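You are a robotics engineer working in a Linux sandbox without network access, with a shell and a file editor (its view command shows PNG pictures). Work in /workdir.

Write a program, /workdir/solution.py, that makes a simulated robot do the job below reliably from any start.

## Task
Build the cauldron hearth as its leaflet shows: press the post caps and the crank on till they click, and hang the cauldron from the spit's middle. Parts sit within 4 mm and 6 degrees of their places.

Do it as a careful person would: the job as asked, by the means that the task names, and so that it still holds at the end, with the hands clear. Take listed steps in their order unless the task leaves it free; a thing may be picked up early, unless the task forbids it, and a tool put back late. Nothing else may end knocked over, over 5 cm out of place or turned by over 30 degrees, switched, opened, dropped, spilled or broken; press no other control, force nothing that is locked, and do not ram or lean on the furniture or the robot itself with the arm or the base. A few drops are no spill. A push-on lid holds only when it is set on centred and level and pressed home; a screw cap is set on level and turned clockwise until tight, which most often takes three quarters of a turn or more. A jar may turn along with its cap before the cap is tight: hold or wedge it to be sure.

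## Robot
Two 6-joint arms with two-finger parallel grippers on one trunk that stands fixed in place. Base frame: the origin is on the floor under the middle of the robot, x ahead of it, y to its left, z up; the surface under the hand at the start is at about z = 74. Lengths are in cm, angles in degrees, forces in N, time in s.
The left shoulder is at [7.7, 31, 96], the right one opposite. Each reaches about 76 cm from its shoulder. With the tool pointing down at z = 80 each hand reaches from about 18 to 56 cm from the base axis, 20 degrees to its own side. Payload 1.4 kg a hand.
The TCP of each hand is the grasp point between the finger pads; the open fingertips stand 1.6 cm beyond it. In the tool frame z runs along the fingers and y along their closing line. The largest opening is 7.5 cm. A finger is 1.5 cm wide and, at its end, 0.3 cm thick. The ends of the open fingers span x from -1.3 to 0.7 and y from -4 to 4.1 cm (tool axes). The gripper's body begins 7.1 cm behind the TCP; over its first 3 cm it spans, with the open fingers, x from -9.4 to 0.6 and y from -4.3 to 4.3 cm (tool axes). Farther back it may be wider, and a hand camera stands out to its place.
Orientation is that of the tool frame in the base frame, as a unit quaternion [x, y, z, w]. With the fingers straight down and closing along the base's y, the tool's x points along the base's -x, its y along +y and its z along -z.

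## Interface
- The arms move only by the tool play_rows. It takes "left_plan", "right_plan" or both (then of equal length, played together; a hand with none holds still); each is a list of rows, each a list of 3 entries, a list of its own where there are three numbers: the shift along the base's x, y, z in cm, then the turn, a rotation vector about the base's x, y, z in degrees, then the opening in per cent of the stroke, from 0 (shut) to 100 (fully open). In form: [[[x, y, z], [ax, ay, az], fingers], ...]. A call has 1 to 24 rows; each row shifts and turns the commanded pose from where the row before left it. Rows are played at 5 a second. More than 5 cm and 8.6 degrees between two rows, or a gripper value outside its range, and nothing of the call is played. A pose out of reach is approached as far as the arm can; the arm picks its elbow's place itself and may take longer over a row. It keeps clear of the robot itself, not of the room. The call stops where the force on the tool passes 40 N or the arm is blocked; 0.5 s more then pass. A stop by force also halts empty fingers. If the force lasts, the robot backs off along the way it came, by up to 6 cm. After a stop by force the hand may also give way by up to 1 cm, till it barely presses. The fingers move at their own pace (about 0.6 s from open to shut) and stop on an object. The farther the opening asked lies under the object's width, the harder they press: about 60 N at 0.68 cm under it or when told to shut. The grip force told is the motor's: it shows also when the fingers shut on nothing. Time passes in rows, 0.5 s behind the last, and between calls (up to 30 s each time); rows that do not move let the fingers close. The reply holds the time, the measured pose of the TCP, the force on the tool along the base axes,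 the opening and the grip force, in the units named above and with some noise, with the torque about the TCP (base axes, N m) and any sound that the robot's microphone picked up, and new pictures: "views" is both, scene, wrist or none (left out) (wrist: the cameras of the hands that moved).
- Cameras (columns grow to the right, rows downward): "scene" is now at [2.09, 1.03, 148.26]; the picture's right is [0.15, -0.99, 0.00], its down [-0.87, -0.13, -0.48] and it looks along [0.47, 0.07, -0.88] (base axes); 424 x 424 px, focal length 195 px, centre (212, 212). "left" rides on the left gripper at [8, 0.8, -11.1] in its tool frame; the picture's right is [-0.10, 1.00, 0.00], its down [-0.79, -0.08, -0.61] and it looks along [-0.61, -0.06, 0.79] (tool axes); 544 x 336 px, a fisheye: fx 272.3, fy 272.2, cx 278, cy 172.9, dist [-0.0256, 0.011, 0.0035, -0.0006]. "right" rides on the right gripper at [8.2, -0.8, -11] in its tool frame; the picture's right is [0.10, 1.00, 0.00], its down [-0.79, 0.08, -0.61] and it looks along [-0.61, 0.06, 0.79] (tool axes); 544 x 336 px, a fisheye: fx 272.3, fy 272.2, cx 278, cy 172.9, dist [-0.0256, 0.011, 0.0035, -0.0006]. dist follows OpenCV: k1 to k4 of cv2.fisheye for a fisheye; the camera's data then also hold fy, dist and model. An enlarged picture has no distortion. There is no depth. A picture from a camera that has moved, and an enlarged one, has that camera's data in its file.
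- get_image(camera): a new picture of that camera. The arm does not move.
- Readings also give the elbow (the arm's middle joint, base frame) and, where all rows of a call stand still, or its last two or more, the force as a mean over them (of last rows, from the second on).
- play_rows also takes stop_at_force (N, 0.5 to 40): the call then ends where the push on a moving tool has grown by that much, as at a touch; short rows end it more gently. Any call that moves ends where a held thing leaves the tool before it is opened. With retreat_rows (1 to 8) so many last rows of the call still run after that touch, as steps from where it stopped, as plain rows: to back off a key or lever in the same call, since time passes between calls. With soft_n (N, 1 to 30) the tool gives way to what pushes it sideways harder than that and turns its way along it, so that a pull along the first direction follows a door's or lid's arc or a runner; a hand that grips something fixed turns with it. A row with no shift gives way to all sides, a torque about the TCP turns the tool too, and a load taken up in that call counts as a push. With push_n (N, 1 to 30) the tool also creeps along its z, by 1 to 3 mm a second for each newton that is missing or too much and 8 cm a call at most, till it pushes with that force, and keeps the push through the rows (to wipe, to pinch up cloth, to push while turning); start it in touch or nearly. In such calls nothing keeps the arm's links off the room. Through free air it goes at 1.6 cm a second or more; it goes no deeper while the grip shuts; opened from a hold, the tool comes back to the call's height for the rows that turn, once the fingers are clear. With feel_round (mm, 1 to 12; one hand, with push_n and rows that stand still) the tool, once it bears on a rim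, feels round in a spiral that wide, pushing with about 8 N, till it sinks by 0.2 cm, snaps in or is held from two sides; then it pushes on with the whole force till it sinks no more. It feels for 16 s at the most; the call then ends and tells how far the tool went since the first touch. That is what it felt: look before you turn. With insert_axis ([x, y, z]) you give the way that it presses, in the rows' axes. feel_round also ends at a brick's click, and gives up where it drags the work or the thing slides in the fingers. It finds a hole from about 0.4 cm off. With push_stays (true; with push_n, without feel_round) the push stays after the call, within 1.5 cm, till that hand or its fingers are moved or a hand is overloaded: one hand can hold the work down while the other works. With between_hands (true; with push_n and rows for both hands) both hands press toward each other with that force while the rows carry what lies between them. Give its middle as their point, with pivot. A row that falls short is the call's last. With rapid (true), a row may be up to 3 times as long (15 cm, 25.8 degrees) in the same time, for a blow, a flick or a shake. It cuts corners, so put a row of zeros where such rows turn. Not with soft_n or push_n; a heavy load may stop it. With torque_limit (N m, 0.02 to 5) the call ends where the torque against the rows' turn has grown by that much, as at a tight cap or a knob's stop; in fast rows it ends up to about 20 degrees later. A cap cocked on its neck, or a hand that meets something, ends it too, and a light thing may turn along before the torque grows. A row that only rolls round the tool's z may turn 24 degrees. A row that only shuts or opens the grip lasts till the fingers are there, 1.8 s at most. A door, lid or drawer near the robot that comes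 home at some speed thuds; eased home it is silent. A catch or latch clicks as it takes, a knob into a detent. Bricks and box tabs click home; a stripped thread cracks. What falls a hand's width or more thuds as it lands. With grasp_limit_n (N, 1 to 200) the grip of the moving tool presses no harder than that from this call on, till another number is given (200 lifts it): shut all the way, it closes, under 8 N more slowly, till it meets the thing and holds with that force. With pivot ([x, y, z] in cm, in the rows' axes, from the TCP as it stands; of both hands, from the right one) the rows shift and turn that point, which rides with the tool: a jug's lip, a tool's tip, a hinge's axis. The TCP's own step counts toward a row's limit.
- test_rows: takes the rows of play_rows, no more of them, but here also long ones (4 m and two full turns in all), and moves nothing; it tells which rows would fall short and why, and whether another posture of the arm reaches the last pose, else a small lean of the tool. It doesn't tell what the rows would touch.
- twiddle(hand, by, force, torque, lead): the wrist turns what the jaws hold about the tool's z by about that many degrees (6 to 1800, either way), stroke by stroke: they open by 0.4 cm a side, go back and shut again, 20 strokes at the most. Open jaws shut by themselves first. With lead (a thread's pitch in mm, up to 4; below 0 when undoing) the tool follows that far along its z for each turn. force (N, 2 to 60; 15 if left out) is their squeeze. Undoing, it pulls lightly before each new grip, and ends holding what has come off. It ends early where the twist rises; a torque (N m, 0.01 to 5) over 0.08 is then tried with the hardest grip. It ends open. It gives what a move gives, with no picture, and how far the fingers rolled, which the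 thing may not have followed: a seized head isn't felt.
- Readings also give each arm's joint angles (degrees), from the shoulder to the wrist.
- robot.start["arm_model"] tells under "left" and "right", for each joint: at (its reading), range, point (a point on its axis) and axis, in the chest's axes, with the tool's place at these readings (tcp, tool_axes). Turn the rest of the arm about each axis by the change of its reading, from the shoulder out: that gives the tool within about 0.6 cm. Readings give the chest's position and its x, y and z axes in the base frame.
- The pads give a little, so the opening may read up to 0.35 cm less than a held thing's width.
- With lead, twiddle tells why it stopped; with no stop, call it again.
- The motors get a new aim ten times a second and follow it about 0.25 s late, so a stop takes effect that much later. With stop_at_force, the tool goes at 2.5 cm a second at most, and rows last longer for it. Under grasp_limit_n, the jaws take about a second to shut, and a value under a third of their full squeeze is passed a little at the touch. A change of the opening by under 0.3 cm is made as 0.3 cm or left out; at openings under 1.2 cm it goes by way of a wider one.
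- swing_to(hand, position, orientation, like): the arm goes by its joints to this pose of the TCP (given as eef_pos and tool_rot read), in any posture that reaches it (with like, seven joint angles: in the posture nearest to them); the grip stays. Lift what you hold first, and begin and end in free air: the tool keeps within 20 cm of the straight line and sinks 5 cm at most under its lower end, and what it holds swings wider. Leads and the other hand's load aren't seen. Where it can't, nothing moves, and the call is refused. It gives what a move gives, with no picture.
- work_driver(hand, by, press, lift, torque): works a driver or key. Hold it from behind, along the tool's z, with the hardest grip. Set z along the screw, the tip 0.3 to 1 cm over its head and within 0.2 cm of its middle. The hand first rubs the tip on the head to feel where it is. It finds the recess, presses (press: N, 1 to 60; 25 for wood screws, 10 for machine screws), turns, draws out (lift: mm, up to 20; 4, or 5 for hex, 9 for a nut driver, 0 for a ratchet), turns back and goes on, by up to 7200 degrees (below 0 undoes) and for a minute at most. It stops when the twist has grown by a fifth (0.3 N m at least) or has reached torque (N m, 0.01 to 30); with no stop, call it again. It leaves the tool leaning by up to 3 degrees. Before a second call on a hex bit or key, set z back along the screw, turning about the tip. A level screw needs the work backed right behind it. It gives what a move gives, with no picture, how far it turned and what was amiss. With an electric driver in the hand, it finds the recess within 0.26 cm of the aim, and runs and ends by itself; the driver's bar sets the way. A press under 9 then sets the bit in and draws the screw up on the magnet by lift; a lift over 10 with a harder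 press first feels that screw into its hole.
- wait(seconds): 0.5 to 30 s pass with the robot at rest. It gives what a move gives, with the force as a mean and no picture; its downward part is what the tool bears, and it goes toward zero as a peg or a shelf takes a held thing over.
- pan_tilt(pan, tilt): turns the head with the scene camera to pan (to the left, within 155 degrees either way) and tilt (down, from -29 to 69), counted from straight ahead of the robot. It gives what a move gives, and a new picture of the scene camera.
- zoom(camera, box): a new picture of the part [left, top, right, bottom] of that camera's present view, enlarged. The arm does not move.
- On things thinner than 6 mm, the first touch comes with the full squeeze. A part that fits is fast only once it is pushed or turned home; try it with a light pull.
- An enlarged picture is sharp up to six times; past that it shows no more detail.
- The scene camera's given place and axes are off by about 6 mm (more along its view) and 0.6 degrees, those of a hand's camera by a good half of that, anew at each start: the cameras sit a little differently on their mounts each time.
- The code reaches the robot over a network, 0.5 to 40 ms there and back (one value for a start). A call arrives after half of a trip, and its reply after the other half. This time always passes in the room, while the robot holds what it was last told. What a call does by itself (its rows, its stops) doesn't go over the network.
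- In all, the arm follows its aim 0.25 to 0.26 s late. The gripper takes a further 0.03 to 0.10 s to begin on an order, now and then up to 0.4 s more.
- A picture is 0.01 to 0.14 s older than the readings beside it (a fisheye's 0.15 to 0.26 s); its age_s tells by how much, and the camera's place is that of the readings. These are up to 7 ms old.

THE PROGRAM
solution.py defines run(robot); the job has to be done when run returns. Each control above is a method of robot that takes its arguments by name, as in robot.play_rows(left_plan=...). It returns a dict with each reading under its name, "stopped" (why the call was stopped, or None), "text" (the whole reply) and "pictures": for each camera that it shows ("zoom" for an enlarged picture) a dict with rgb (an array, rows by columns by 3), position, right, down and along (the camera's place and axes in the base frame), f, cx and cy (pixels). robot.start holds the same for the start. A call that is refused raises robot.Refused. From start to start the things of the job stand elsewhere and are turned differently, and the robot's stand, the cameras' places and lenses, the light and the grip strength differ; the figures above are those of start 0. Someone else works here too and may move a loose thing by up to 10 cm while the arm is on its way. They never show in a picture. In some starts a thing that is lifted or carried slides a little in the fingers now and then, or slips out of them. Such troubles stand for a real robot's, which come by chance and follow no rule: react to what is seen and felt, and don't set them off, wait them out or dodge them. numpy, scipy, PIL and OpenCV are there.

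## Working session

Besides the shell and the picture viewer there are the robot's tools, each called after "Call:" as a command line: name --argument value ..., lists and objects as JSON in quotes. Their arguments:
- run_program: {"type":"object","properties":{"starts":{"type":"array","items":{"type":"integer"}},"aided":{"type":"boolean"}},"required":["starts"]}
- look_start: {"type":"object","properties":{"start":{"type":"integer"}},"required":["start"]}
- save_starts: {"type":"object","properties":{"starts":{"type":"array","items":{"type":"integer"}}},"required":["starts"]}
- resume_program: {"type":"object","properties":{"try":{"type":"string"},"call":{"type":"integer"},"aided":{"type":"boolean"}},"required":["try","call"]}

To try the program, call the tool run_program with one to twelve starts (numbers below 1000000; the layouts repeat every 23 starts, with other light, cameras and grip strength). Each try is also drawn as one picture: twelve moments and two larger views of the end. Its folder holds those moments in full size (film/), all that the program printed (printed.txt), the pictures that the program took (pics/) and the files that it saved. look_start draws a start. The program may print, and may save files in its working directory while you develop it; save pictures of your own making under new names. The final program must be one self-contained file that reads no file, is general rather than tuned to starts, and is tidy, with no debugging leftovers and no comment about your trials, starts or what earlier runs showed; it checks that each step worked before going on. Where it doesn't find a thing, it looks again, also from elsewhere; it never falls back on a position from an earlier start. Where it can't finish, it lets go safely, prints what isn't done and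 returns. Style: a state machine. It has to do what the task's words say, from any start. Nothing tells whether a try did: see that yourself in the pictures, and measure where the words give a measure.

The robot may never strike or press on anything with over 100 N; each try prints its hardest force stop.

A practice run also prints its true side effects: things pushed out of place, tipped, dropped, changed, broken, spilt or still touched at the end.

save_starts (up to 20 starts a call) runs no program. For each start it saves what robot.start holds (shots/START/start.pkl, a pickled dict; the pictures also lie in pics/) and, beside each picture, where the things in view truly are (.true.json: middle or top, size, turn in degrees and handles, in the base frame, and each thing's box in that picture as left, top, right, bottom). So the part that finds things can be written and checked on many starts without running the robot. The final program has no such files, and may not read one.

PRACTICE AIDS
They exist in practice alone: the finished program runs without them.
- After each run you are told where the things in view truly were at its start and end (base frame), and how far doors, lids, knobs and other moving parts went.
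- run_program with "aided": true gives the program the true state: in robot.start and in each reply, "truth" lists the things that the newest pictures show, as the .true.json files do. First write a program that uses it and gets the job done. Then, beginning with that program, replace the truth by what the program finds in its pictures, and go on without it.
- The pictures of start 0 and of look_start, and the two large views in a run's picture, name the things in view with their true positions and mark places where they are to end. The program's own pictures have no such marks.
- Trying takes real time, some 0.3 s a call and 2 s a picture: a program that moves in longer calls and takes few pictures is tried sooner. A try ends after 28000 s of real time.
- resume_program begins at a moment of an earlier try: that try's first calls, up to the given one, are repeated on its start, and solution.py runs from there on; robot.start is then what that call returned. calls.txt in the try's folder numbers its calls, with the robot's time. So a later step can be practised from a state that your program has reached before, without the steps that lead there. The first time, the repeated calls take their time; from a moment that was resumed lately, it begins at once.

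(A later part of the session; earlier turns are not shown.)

```bash
cd /workdir && ls && cmp solution.py old/release_2.py && echo same && wc -l solution.py
```

```text
__pycache__
dev.sh
doc.txt
lab
ls_starts.py
mont.py
o16.py
o19.py
o20.py
old
pics
release.sh
runs
shots
solution.py
src
start0
v
same
3101 solution.py
[ctx3] Cauldron geometry: leaflet orientation needs hand-vs-pot pitch >=72 deg w/ belly grip (mirror orientation >=56) -> needs handover (camera hits table otherwise).
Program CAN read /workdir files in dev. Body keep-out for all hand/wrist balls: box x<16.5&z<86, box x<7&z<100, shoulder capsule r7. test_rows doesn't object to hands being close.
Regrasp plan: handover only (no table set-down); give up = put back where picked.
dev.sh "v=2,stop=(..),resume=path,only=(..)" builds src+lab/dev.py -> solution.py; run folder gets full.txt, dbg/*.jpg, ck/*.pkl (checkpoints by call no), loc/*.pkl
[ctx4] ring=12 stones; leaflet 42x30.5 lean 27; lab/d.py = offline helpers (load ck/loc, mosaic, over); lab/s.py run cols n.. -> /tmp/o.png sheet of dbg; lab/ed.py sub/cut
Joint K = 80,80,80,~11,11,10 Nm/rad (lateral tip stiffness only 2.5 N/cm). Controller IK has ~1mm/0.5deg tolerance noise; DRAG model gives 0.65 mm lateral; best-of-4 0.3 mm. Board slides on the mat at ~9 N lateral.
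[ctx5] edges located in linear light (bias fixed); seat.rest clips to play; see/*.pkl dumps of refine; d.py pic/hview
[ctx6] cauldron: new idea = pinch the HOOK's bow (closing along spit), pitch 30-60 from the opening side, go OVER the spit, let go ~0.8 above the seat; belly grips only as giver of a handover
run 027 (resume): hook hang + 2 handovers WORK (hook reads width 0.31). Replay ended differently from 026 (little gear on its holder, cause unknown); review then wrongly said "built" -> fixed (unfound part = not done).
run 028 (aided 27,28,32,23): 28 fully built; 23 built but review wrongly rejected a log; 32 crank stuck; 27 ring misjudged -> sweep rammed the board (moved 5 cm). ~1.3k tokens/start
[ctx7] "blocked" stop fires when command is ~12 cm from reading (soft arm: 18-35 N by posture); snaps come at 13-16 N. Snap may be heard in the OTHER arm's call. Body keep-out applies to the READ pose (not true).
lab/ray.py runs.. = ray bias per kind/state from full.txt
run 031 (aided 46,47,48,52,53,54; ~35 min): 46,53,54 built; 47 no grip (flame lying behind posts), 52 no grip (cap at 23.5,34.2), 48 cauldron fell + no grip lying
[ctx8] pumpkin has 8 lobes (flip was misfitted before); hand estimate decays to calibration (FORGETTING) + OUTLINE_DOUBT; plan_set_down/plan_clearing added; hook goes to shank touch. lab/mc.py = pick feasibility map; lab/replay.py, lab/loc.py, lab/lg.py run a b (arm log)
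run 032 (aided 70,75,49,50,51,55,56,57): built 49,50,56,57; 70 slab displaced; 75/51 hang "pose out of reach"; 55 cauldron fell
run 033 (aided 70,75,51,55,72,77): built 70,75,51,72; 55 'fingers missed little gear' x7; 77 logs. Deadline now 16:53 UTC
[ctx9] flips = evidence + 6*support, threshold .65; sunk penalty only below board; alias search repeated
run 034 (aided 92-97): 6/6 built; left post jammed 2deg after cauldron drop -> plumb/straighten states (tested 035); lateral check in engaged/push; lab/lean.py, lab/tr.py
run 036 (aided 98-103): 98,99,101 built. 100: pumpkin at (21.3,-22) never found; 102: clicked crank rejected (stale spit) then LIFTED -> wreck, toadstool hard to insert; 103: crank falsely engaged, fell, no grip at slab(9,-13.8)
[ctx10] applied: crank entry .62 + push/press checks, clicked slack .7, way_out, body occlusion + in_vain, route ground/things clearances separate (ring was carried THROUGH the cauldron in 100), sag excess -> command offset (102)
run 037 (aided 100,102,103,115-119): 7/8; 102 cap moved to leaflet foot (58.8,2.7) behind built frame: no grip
```

Call:
run_program --starts '[81,82,83,84,85,86]'

```text
start 81: the program ran to its end; ended at 1359 s after 777 calls; force stops 0; side effects: none; picture: runs/048_start81/film.png
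truly, at the start (base frame, cm): flame light middle [38.1, 24.1, 76.8], turned 6.0 degrees; fire ring middle [36.9, 44.5, 74.7], turned 144.0 degrees; forked post middle [51.1, 32.0, 83.0], turned -90.0 degrees; forked post middle [51.1, 26.2, 83.0], turned 0.0 degrees; spit bar middle [39.8, -28.0, 76.5], turned -90.0 degrees; big spit gear middle [50.3, -21.9, 77.4], turned 180.0 degrees; little spit gear middle [50.3, -16.4, 76.6], turned 180.0 degrees; hook cauldron middle [50.3, 20.0, 79.9], turned -70.0 degrees; fire log middle [29.5, 11.5, 75.6], turned 177.0 degrees; fire log middle [29.5, 2.0, 75.6], turned 177.0 degrees; fire log middle [29.5, -7.5, 75.6], turned 177.0 degrees; little pumpkin middle [32.7, -15.5, 77.2], turned -94.0 degrees; little toadstool middle [34.4, -21.6, 77.4], turned -176.0 degrees; post cap middle [57.8, 37.0, 75.1], turned 82.0 degrees; post cap middle [56.2, 12.3, 75.7], turned -133.0 degrees; spit crank middle [42.2, -19.0, 75.7], turned 0.0 degrees
truly, at the end (base frame, cm): flame light middle [46.0, 2.0, 78.4], turned -3.0 degrees; fire ring middle [46.0, 2.0, 77.8], turned 15.0 degrees; forked post middle [46.1, -5.5, 83.6], turned -90.0 degrees; forked post middle [46.1, 9.5, 83.6], turned -91.0 degrees; spit bar middle [46.1, 1.7, 90.1], turned 0.0 degrees; big spit gear middle [46.1, -7.1, 90.0], turned 180.0 degrees; little spit gear middle [46.0, -7.9, 90.0], turned 180.0 degrees; hook cauldron middle [46.1, 2.2, 85.9], turned -90.0 degrees; fire log middle [39.6, 8.5, 77.8], turned 6.0 degrees; fire log middle [38.1, 8.4, 77.8], turned 0.0 degrees; fire log middle [38.9, 8.7, 78.9], turned 2.0 degrees; little pumpkin middle [38.9, -7.0, 77.8], turned -82.0 degrees; little toadstool middle [38.5, -1.0, 78.0],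 turned -90.0 degrees; post cap middle [46.1, -5.5, 91.9], turned 90.0 degrees; post cap middle [46.1, 9.5, 91.9], turned -90.0 degrees; spit crank middle [46.0, -10.4, 88.7], turned 178.0 degrees
the hearth is built

start 82: the program ran to its end; ended at 1608 s after 938 calls; force stops 0; side effects: none; picture: runs/048_start82/film.png
truly, at the start (base frame, cm): flame light middle [41.6, 29.0, 76.8], turned 128.0 degrees; fire ring middle [49.3, 54.2, 74.7], turned -13.0 degrees; forked post middle [61.1, 42.0, 83.0], turned -90.0 degrees; forked post middle [61.1, 36.2, 83.0], turned 0.0 degrees; spit bar middle [49.8, -18.0, 76.5], turned -90.0 degrees; big spit gear middle [60.3, -11.9, 77.4], turned 180.0 degrees; hook cauldron middle [55.4, 31.3, 79.9], turned -13.0 degrees; fire log middle [39.5, 21.5, 75.6], turned 177.0 degrees; fire log middle [39.5, 12.0, 75.6], turned 177.0 degrees; fire log middle [39.5, 2.5, 75.6], turned 177.0 degrees; little pumpkin middle [42.9, -13.7, 77.2], turned -171.0 degrees; little toadstool middle [34.6, 8.7, 76.5], turned 151.0 degrees; post cap middle [34.1, 42.4, 75.6], turned 89.0 degrees; post cap middle [64.8, 38.6, 76.0], turned -178.0 degrees; spit crank middle [52.2, -9.0, 75.7], turned 0.0 degrees; cauldron hearth board middle [50.3, 12.0, 75.4], turned -90.0 degrees
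truly, at the end (base frame, cm): flame light middle [56.1, 12.0, 78.4], turned 123.0 degrees; fire ring middle [56.1, 11.9, 77.8], turned -76.0 degrees; forked post middle [56.1, 4.5, 83.6], turned -90.0 degrees; forked post middle [56.1, 19.5, 83.6], turned -90.0 degrees; spit bar middle [56.1, 11.6, 90.1], turned 0.0 degrees; big spit gear middle [56.2, 2.8, 90.0], turned -180.0 degrees; little spit gear middle [56.2, 2.0, 90.0], turned -180.0 degrees; hook cauldron middle [56.1, 12.0, 85.9], turned -90.0 degrees; fire log middle [49.6, 18.4, 77.8], turned 22.0 degrees; fire log middle [48.2, 18.4, 77.8], turned 0.0 degrees; fire log middle [48.9, 18.5, 78.9], turned 2.0 degrees; little pumpkin middle [48.9, 3.0, 77.8], turned -141.0 degrees; little toadstool middle [48.5, 9.0, 78.0], turned 164.0 degrees; post cap middle [56.1, 4.4, 91.9], turned 90.0 degrees; post cap middle [56.1, 19.5, 91.9], turned -90.0 degrees; spit crank middle [56.1, -0.4, 88.7], turned 180.0 degrees
the hearth is built

start 83: the program ran to its end; ended at 1375 s after 825 calls; force stops 0; side effects: none; picture: runs/048_start83/film.png
truly, at the start (base frame, cm): flame light middle [45.1, 22.8, 76.8], turned 126.0 degrees; fire ring middle [41.2, 47.2, 74.7], turned 80.0 degrees; forked post middle [61.1, 37.0, 83.0], turned -90.0 degrees; forked post middle [61.1, 31.2, 83.0], turned 0.0 degrees; spit bar middle [49.8, -23.0, 76.5], turned -90.0 degrees; big spit gear middle [60.3, -16.9, 77.4], turned 180.0 degrees; little spit gear middle [60.3, -11.4, 76.6], turned 180.0 degrees; hook cauldron middle [60.3, 25.0, 79.9], turned -70.0 degrees; fire log middle [39.5, 16.5, 75.6], turned 177.0 degrees; fire log middle [39.5, 7.0, 75.6], turned 177.0 degrees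; fire log middle [39.5, -2.5, 75.6], turned 177.0 degrees; little pumpkin middle [51.1, -8.6, 77.2], turned 166.0 degrees; little toadstool middle [45.7, -14.9, 77.4], turned -115.0 degrees; post cap middle [65.8, 45.9, 75.1], turned 27.0 degrees; post cap middle [45.7, 31.3, 76.0], turned 29.0 degrees; spit crank middle [52.2, -14.0, 75.7], turned 0.0 degrees
truly, at the end (base frame, cm): flame light middle [56.0, 7.0, 78.4], turned 127.0 degrees; fire ring middle [56.0, 6.9, 77.8], turned -44.0 degrees; forked post middle [56.0, -0.5, 83.6], turned -90.0 degrees; forked post middle [56.1, 14.5, 83.6], turned -90.0 degrees; spit bar middle [56.1, 6.7, 90.1], turned 174.0 degrees; big spit gear middle [56.1, -2.0, 90.0], turned 180.0 degrees; little spit gear middle [56.1, -2.8, 90.0], turned 180.0 degrees; hook cauldron middle [56.1, 6.9, 85.9], turned -91.0 degrees; fire log middle [49.6, 13.4, 77.8], turned 29.0 degrees; fire log middle [48.1, 13.5, 77.8], turned 6.0 degrees; fire log middle [48.9, 13.6, 78.9], turned -69.0 degrees; little pumpkin middle [48.9, -2.0, 77.8], turned 157.0 degrees; little toadstool middle [48.5, 4.1, 78.0], turned -105.0 degrees; post cap middle [56.0, -0.5, 91.9], turned 90.0 degrees; post cap middle [56.1, 14.5, 91.9], turned 90.0 degrees; spit crank middle [56.1, -5.3, 88.7], turned 1.0 degrees
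setback: the cap hasn't clicked
the hearth is built

start 84: the program ran to its end; ended at 1490 s after 873 calls; force stops 0; side effects: none; picture: runs/048_start84/film.png
truly, at the start (base frame, cm): flame light middle [39.2, 29.9, 76.8], turned -166.0 degrees; fire ring middle [44.4, 43.0, 75.6], turned 83.0 degrees; forked post middle [61.1, 42.0, 83.0], turned -90.0 degrees; forked post middle [61.1, 36.2, 83.0], turned 0.0 degrees; spit bar middle [49.8, -18.0, 76.5], turned -90.0 degrees; big spit gear middle [60.3, -11.9, 77.4], turned 180.0 degrees; little spit gear middle [60.3, -6.4, 76.6], turned 180.0 degrees; hook cauldron middle [55.1, 29.7, 79.9], turned 43.0 degrees; fire log middle [39.5, 21.5, 75.6], turned 178.0 degrees; fire log middle [39.5, 12.0, 75.6], turned 178.0 degrees; fire log middle [39.5, 2.5, 75.6], turned 178.0 degrees; little pumpkin middle [44.0, -6.5, 77.2], turned -123.0 degrees; little toadstool middle [37.8, -11.5, 77.4], turned -177.0 degrees; post cap middle [61.1, 48.1, 74.8], turned -102.0 degrees; post cap middle [44.4, 29.5, 76.0], turned -108.0 degrees; spit crank middle [52.2, -9.0, 75.7], turned 0.0 degrees
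truly, at the end (base frame, cm): flame light middle [56.0, 12.0, 78.4], turned 168.0 degrees; fire ring middle [56.1, 11.9, 77.8], turned -14.0 degrees; forked post middle [56.1, 4.5, 83.6], turned -90.0 degrees; forked post middle [56.1, 19.6, 83.6], turned -90.0 degrees; spit bar middle [56.2, 11.7, 90.1], turned 0.0 degrees; big spit gear middle [56.2, 3.0, 90.0], turned -180.0 degrees; little spit gear middle [56.2, 2.1, 90.0], turned -180.0 degrees; hook cauldron middle [56.2, 12.2, 85.9], turned -91.0 degrees; fire log middle [49.6, 18.5, 77.8], turned 0.0 degrees; fire log middle [48.1, 18.5, 77.8], turned 0.0 degrees; fire log middle [48.9, 18.7, 78.9], turned 146.0 degrees; little pumpkin middle [48.9, 3.0, 77.8], turned -112.0 degrees; little toadstool middle [48.5, 9.0, 78.0], turned -119.0 degrees; post cap middle [56.1, 4.5, 91.9], turned -90.0 degrees; post cap middle [56.1, 19.6, 91.9], turned -89.0 degrees; spit crank middle [56.1, -0.3, 88.7], turned 179.0 degrees
setback: the cap hasn't clicked
the hearth is built

start 85: the program ran to its end; ended at 1600 s after 917 calls; force stops 0; side effects: none; picture: runs/048_start85/film.png
truly, at the start (base frame, cm): flame light middle [38.3, 15.6, 76.8], turned 180.0 degrees; fire ring middle [46.2, 36.6, 74.7], turned 179.0 degrees; forked post middle [56.1, 27.0, 83.0], turned -90.0 degrees; forked post middle [56.1, 21.2, 83.0], turned 0.0 degrees; spit bar middle [44.8, -33.0, 76.5], turned -90.0 degrees; big spit gear middle [55.3, -26.9, 77.4], turned 180.0 degrees; little spit gear middle [55.3, -21.4, 76.6], turned 180.0 degrees; hook cauldron middle [41.6, 21.5, 79.9], turned 92.0 degrees; fire log middle [34.5, 6.5, 75.6], turned 177.0 degrees; fire log middle [34.5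, -3.0, 75.6], turned 177.0 degrees; fire log middle [34.5, -12.5, 75.6], turned 177.0 degrees; little pumpkin middle [41.3, -22.4, 77.2], turned 66.0 degrees; little toadstool middle [38.1, -28.5, 77.4], turned -10.0 degrees; post cap middle [32.7, 34.5, 75.1], turned -2.0 degrees; post cap middle [58.9, -3.2, 76.0], turned -25.0 degrees; spit crank middle [47.2, -24.0, 75.7], turned 0.0 degrees
truly, at the end (base frame, cm): flame light middle [51.1, -3.0, 78.4], turned 172.0 degrees; fire ring middle [51.1, -3.1, 77.8], turned 166.0 degrees; forked post middle [51.1, -10.4, 83.6], turned -90.0 degrees; forked post middle [51.1, 4.6, 83.6], turned -90.0 degrees; spit bar middle [51.1, -3.2, 90.1], turned 160.0 degrees; big spit gear middle [51.2, -11.9, 90.0], turned -180.0 degrees; little spit gear middle [51.2, -12.7, 90.0], turned -180.0 degrees; hook cauldron middle [51.1, -2.9, 85.9], turned -89.0 degrees; fire log middle [44.6, 3.5, 77.8], turned 114.0 degrees; fire log middle [43.1, 3.5, 77.8], turned 0.0 degrees; fire log middle [43.9, 3.5, 78.9], turned 178.0 degrees; little pumpkin middle [43.9, -11.9, 77.8], turned 83.0 degrees; little toadstool middle [43.5, -5.9, 78.0], turned -14.0 degrees; post cap middle [51.1, -10.4, 91.9], turned -90.0 degrees; post cap middle [51.1, 4.6, 91.9], turned 89.0 degrees; spit crank middle [51.1, -15.3, 88.7], turned 177.0 degrees
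setback: the ring isn't where it was
the hearth is built

start 86: the program ran to its end; ended at 1392 s after 799 calls; force stops 0; side effects: none; picture: runs/048_start86/film.png
truly, at the start (base frame, cm): flame light middle [54.6, 2.7, 76.8], turned -29.0 degrees; fire ring middle [43.4, 27.4, 75.2], turned 138.0 degrees; forked post middle [51.1, 22.0, 83.0], turned -90.0 degrees; forked post middle [51.1, 16.2, 83.0], turned 0.0 degrees; spit bar middle [39.8, -38.0, 76.5], turned -90.0 degrees; big spit gear middle [50.3, -31.9, 77.4], turned 180.0 degrees; little spit gear middle [50.3, -26.4, 76.6], turned 180.0 degrees; hook cauldron middle [50.3, 10.0, 79.9], turned -70.0 degrees; fire log middle [29.5, 1.5, 75.6], turned 178.0 degrees; fire log middle [29.5, -8.0, 75.6], turned 178.0 degrees; fire log middle [29.5, -17.5, 75.6], turned 178.0 degrees; little pumpkin middle [24.7, -20.9, 76.3], turned -64.0 degrees; little toadstool middle [35.0, -26.6, 77.4], turned -22.0 degrees; post cap middle [54.0, 29.6, 75.1], turned 70.0 degrees; post cap middle [24.5, 3.6, 75.8], turned -131.0 degrees; spit crank middle [42.2, -29.0, 75.7], turned 0.0 degrees
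truly, at the end (base frame, cm): flame light middle [46.1, -8.0, 78.4], turned -61.0 degrees; fire ring middle [46.1, -8.1, 77.8], turned 179.0 degrees; forked post middle [46.1, -15.4, 83.6], turned -90.0 degrees; forked post middle [46.1, -0.5, 83.6], turned -90.0 degrees; spit bar middle [46.1, -8.4, 90.1], turned 0.0 degrees; big spit gear middle [46.0, -17.0, 90.0], turned 180.0 degrees; little spit gear middle [46.1, -17.9, 90.0], turned 180.0 degrees; hook cauldron middle [46.1, -7.9, 85.9], turned -90.0 degrees; fire log middle [39.6, -1.5, 77.8], turned 50.0 degrees; fire log middle [38.1, -1.5, 77.8], turned 0.0 degrees; fire log middle [38.9, -1.4, 78.9], turned -180.0 degrees; little pumpkin middle [38.9, -17.0, 77.8], turned -157.0 degrees; little toadstool middle [38.5, -11.0, 78.0], turned -48.0 degrees; post cap middle [46.1, -15.4, 91.9], turned 91.0 degrees; post cap middle [46.1, -0.5, 91.9], turned -90.0 degrees; spit crank middle [46.0, -20.4, 88.7], turned 165.0 degrees
setback: the log isn't where it was
the hearth is built
```

View /workdir/runs/048_start83/film.png

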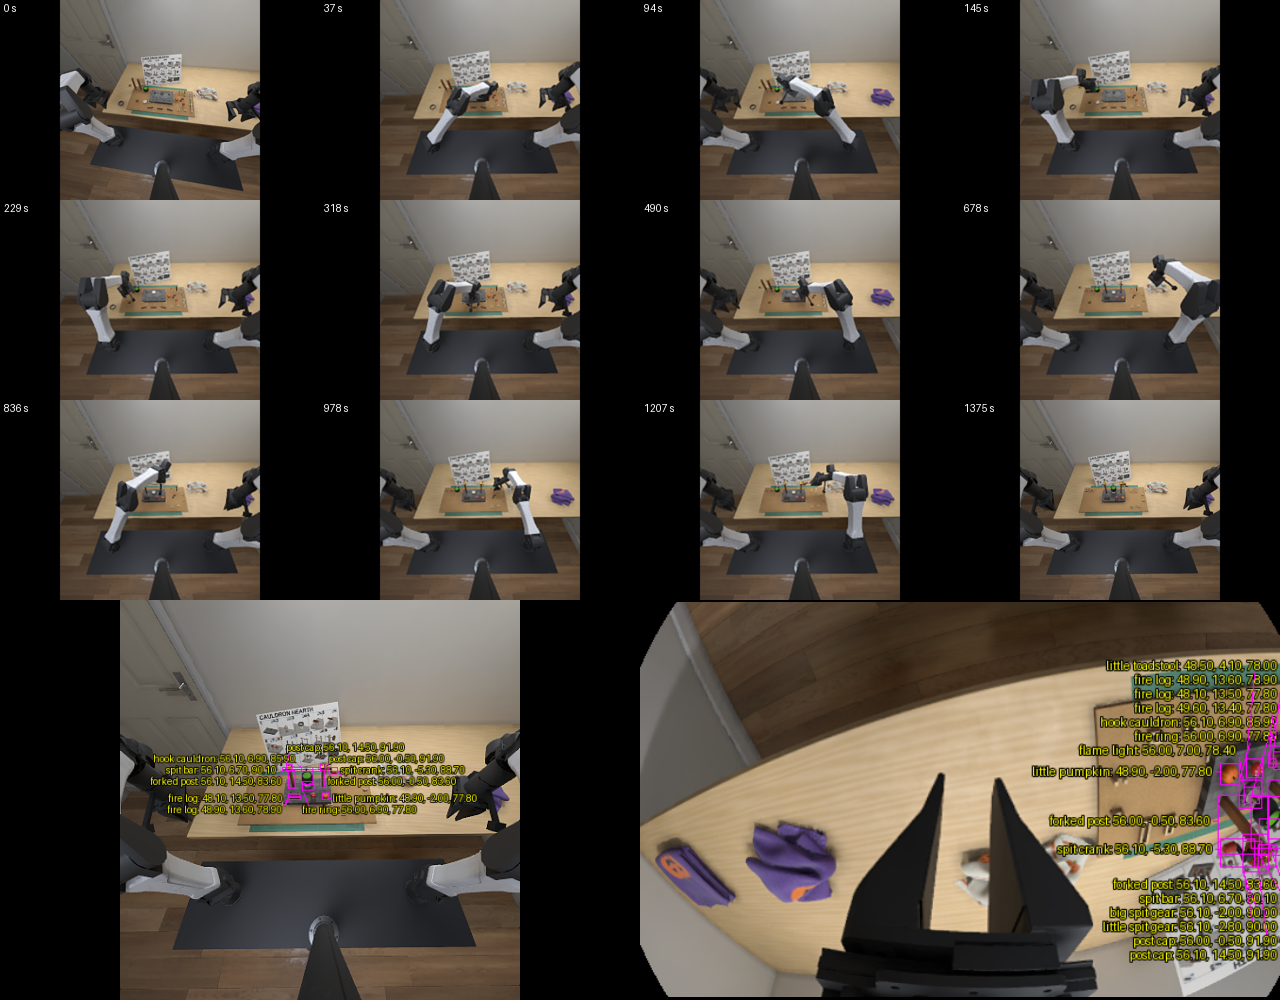

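```bash
cd /workdir && ls runs/048_start83 runs/048_start83/film && tail -3 runs/048_start83/calls.txt && df -h . | tail -1
```

```text
runs/048_start83:
calls.txt
film
film.png
pics
printed.txt
solution.py

runs/048_start83/film:
00_0s.png
01_37s.png
02_94s.png
03_145s.png
04_229s.png
05_318s.png
06_490s.png
07_678s.png
08_836s.png
09_978s.png
10_1207s.png
11_1375s.png
823 1369.0 s play_rows
824 1369.0 s zoom
825 1374.7 s play_rows
/dev/vda        252G   55G   27G  68% /
```

```bash
cd /workdir && cat lab/p.py | head -30; ls runs/048_start83/pics | tail -8; python3 lab/p.py 048_start83 3 810-825
```

```text
import sys,glob,numpy as np,cv2
from PIL import Image
run='/workdir/runs/'+sys.argv[1];cols=int(sys.argv[2]);size=1500//cols
Z=[int(l.split()[0]) for l in open(run+'/calls.txt') if l.strip().endswith('zoom')]
F=dict(zip(Z,sorted(glob.glob(run+'/pics/*zoom.png'),key=lambda f:int(f.split('/')[-1].split('_')[0]))))
N=[]
for a in sys.argv[3:]:
    if '-' in a: x,y=map(int,a.split('-'));N+=[n for n in Z if x<=n<=y]
    else: N.append(int(a))
I=[]
for n in N:
    im=cv2.resize((255*(np.array(Image.open(F[n]).convert('RGB'))/255.)**.75).astype(np.uint8),(size,size),interpolation=cv2.INTER_AREA);cv2.putText(im,str(n),(4,16),0,.55,(255,255,0),2);I.append(im)
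while len(I)%cols: I.append(0*I[0])
Image.fromarray(np.vstack([np.hstack(I[i:i+cols]) for i in range(0,len(I),cols)])).save('/tmp/o.png')
877_zoom.json
877_zoom.png
879_zoom.json
879_zoom.png
881_zoom.json
881_zoom.png
884_zoom.json
884_zoom.png
```

View /tmp/o.png

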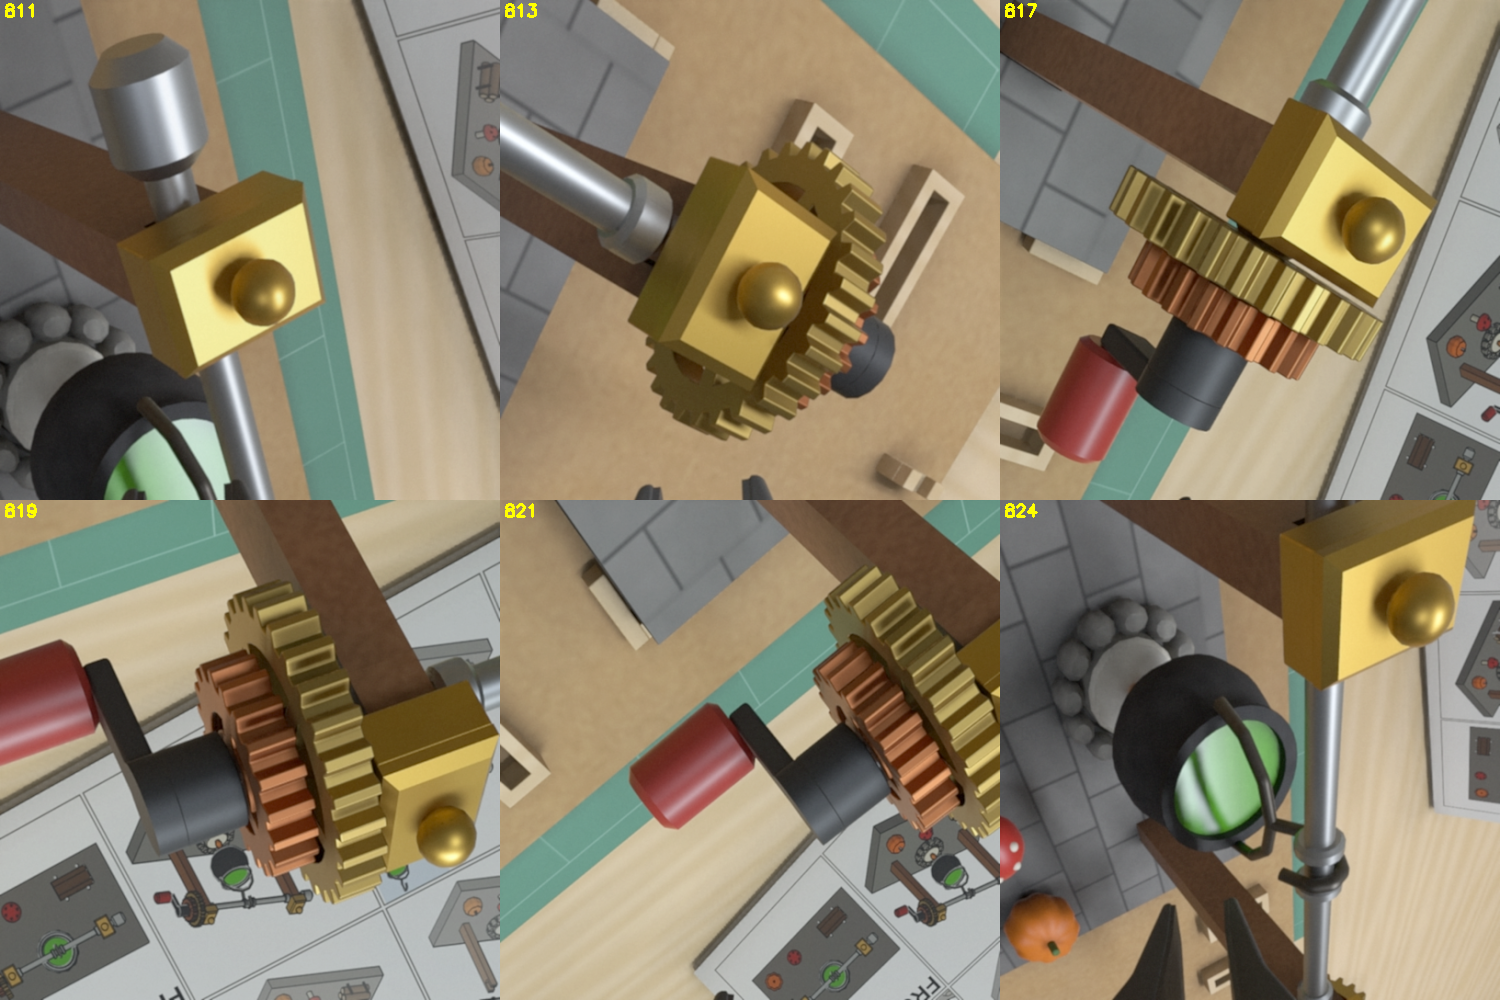

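```bash
cd /workdir && du -sh runs/048_* | head; du -sh runs /tmp 2>/dev/null; python3 lab/p.py 048_start83 4 788-806
```

```text
86M	runs/048_start81
123M	runs/048_start82
84M	runs/048_start83
101M	runs/048_start84
94M	runs/048_start85
83M	runs/048_start86
54G	runs
8.2M	/tmp
```

View /tmp/o.png

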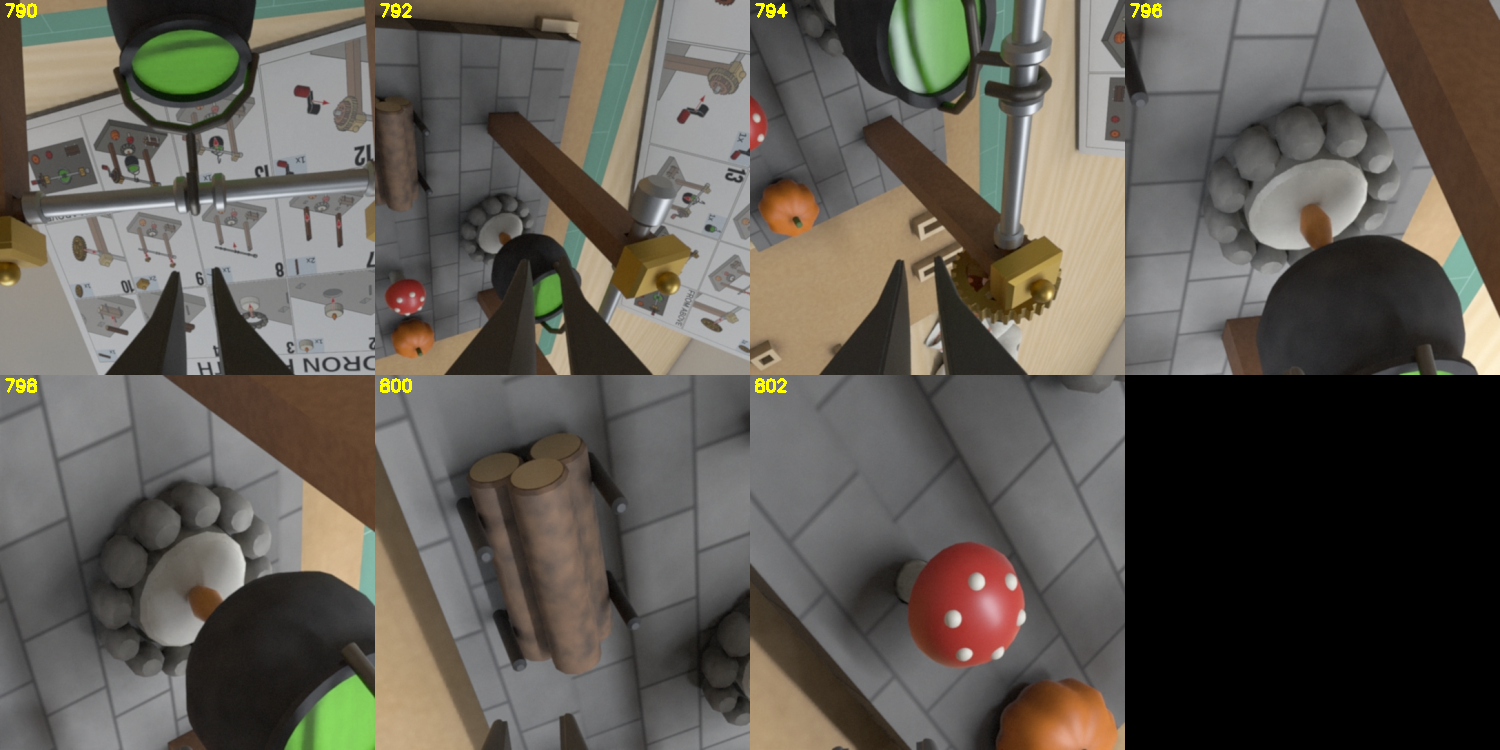

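```bash
cd /workdir && du -sh runs/* | sort -h | tail -8; du -sh runs/044_start58/* | sort -h | tail -5
```

```text
1.5G	runs/040_start140
1.5G	runs/043_start16
1.5G	runs/043_start38
1.5G	runs/044_start61
1.6G	runs/043_start36
1.8G	runs/044_start59
2.0G	runs/040_start144
2.2G	runs/044_start60
5.6M	runs/044_start58/dbg
50M	runs/044_start58/loc
83M	runs/044_start58/pics
325M	runs/044_start58/ck
835M	runs/044_start58/see
```

```bash
cd /workdir && rm -rf runs/03[0-9]_*/see runs/04[0-3]_*/see runs/03[0-9]_*/ck && df -h . | tail -1
```

```text
/dev/vda        252G   26G   56G  32% /
```

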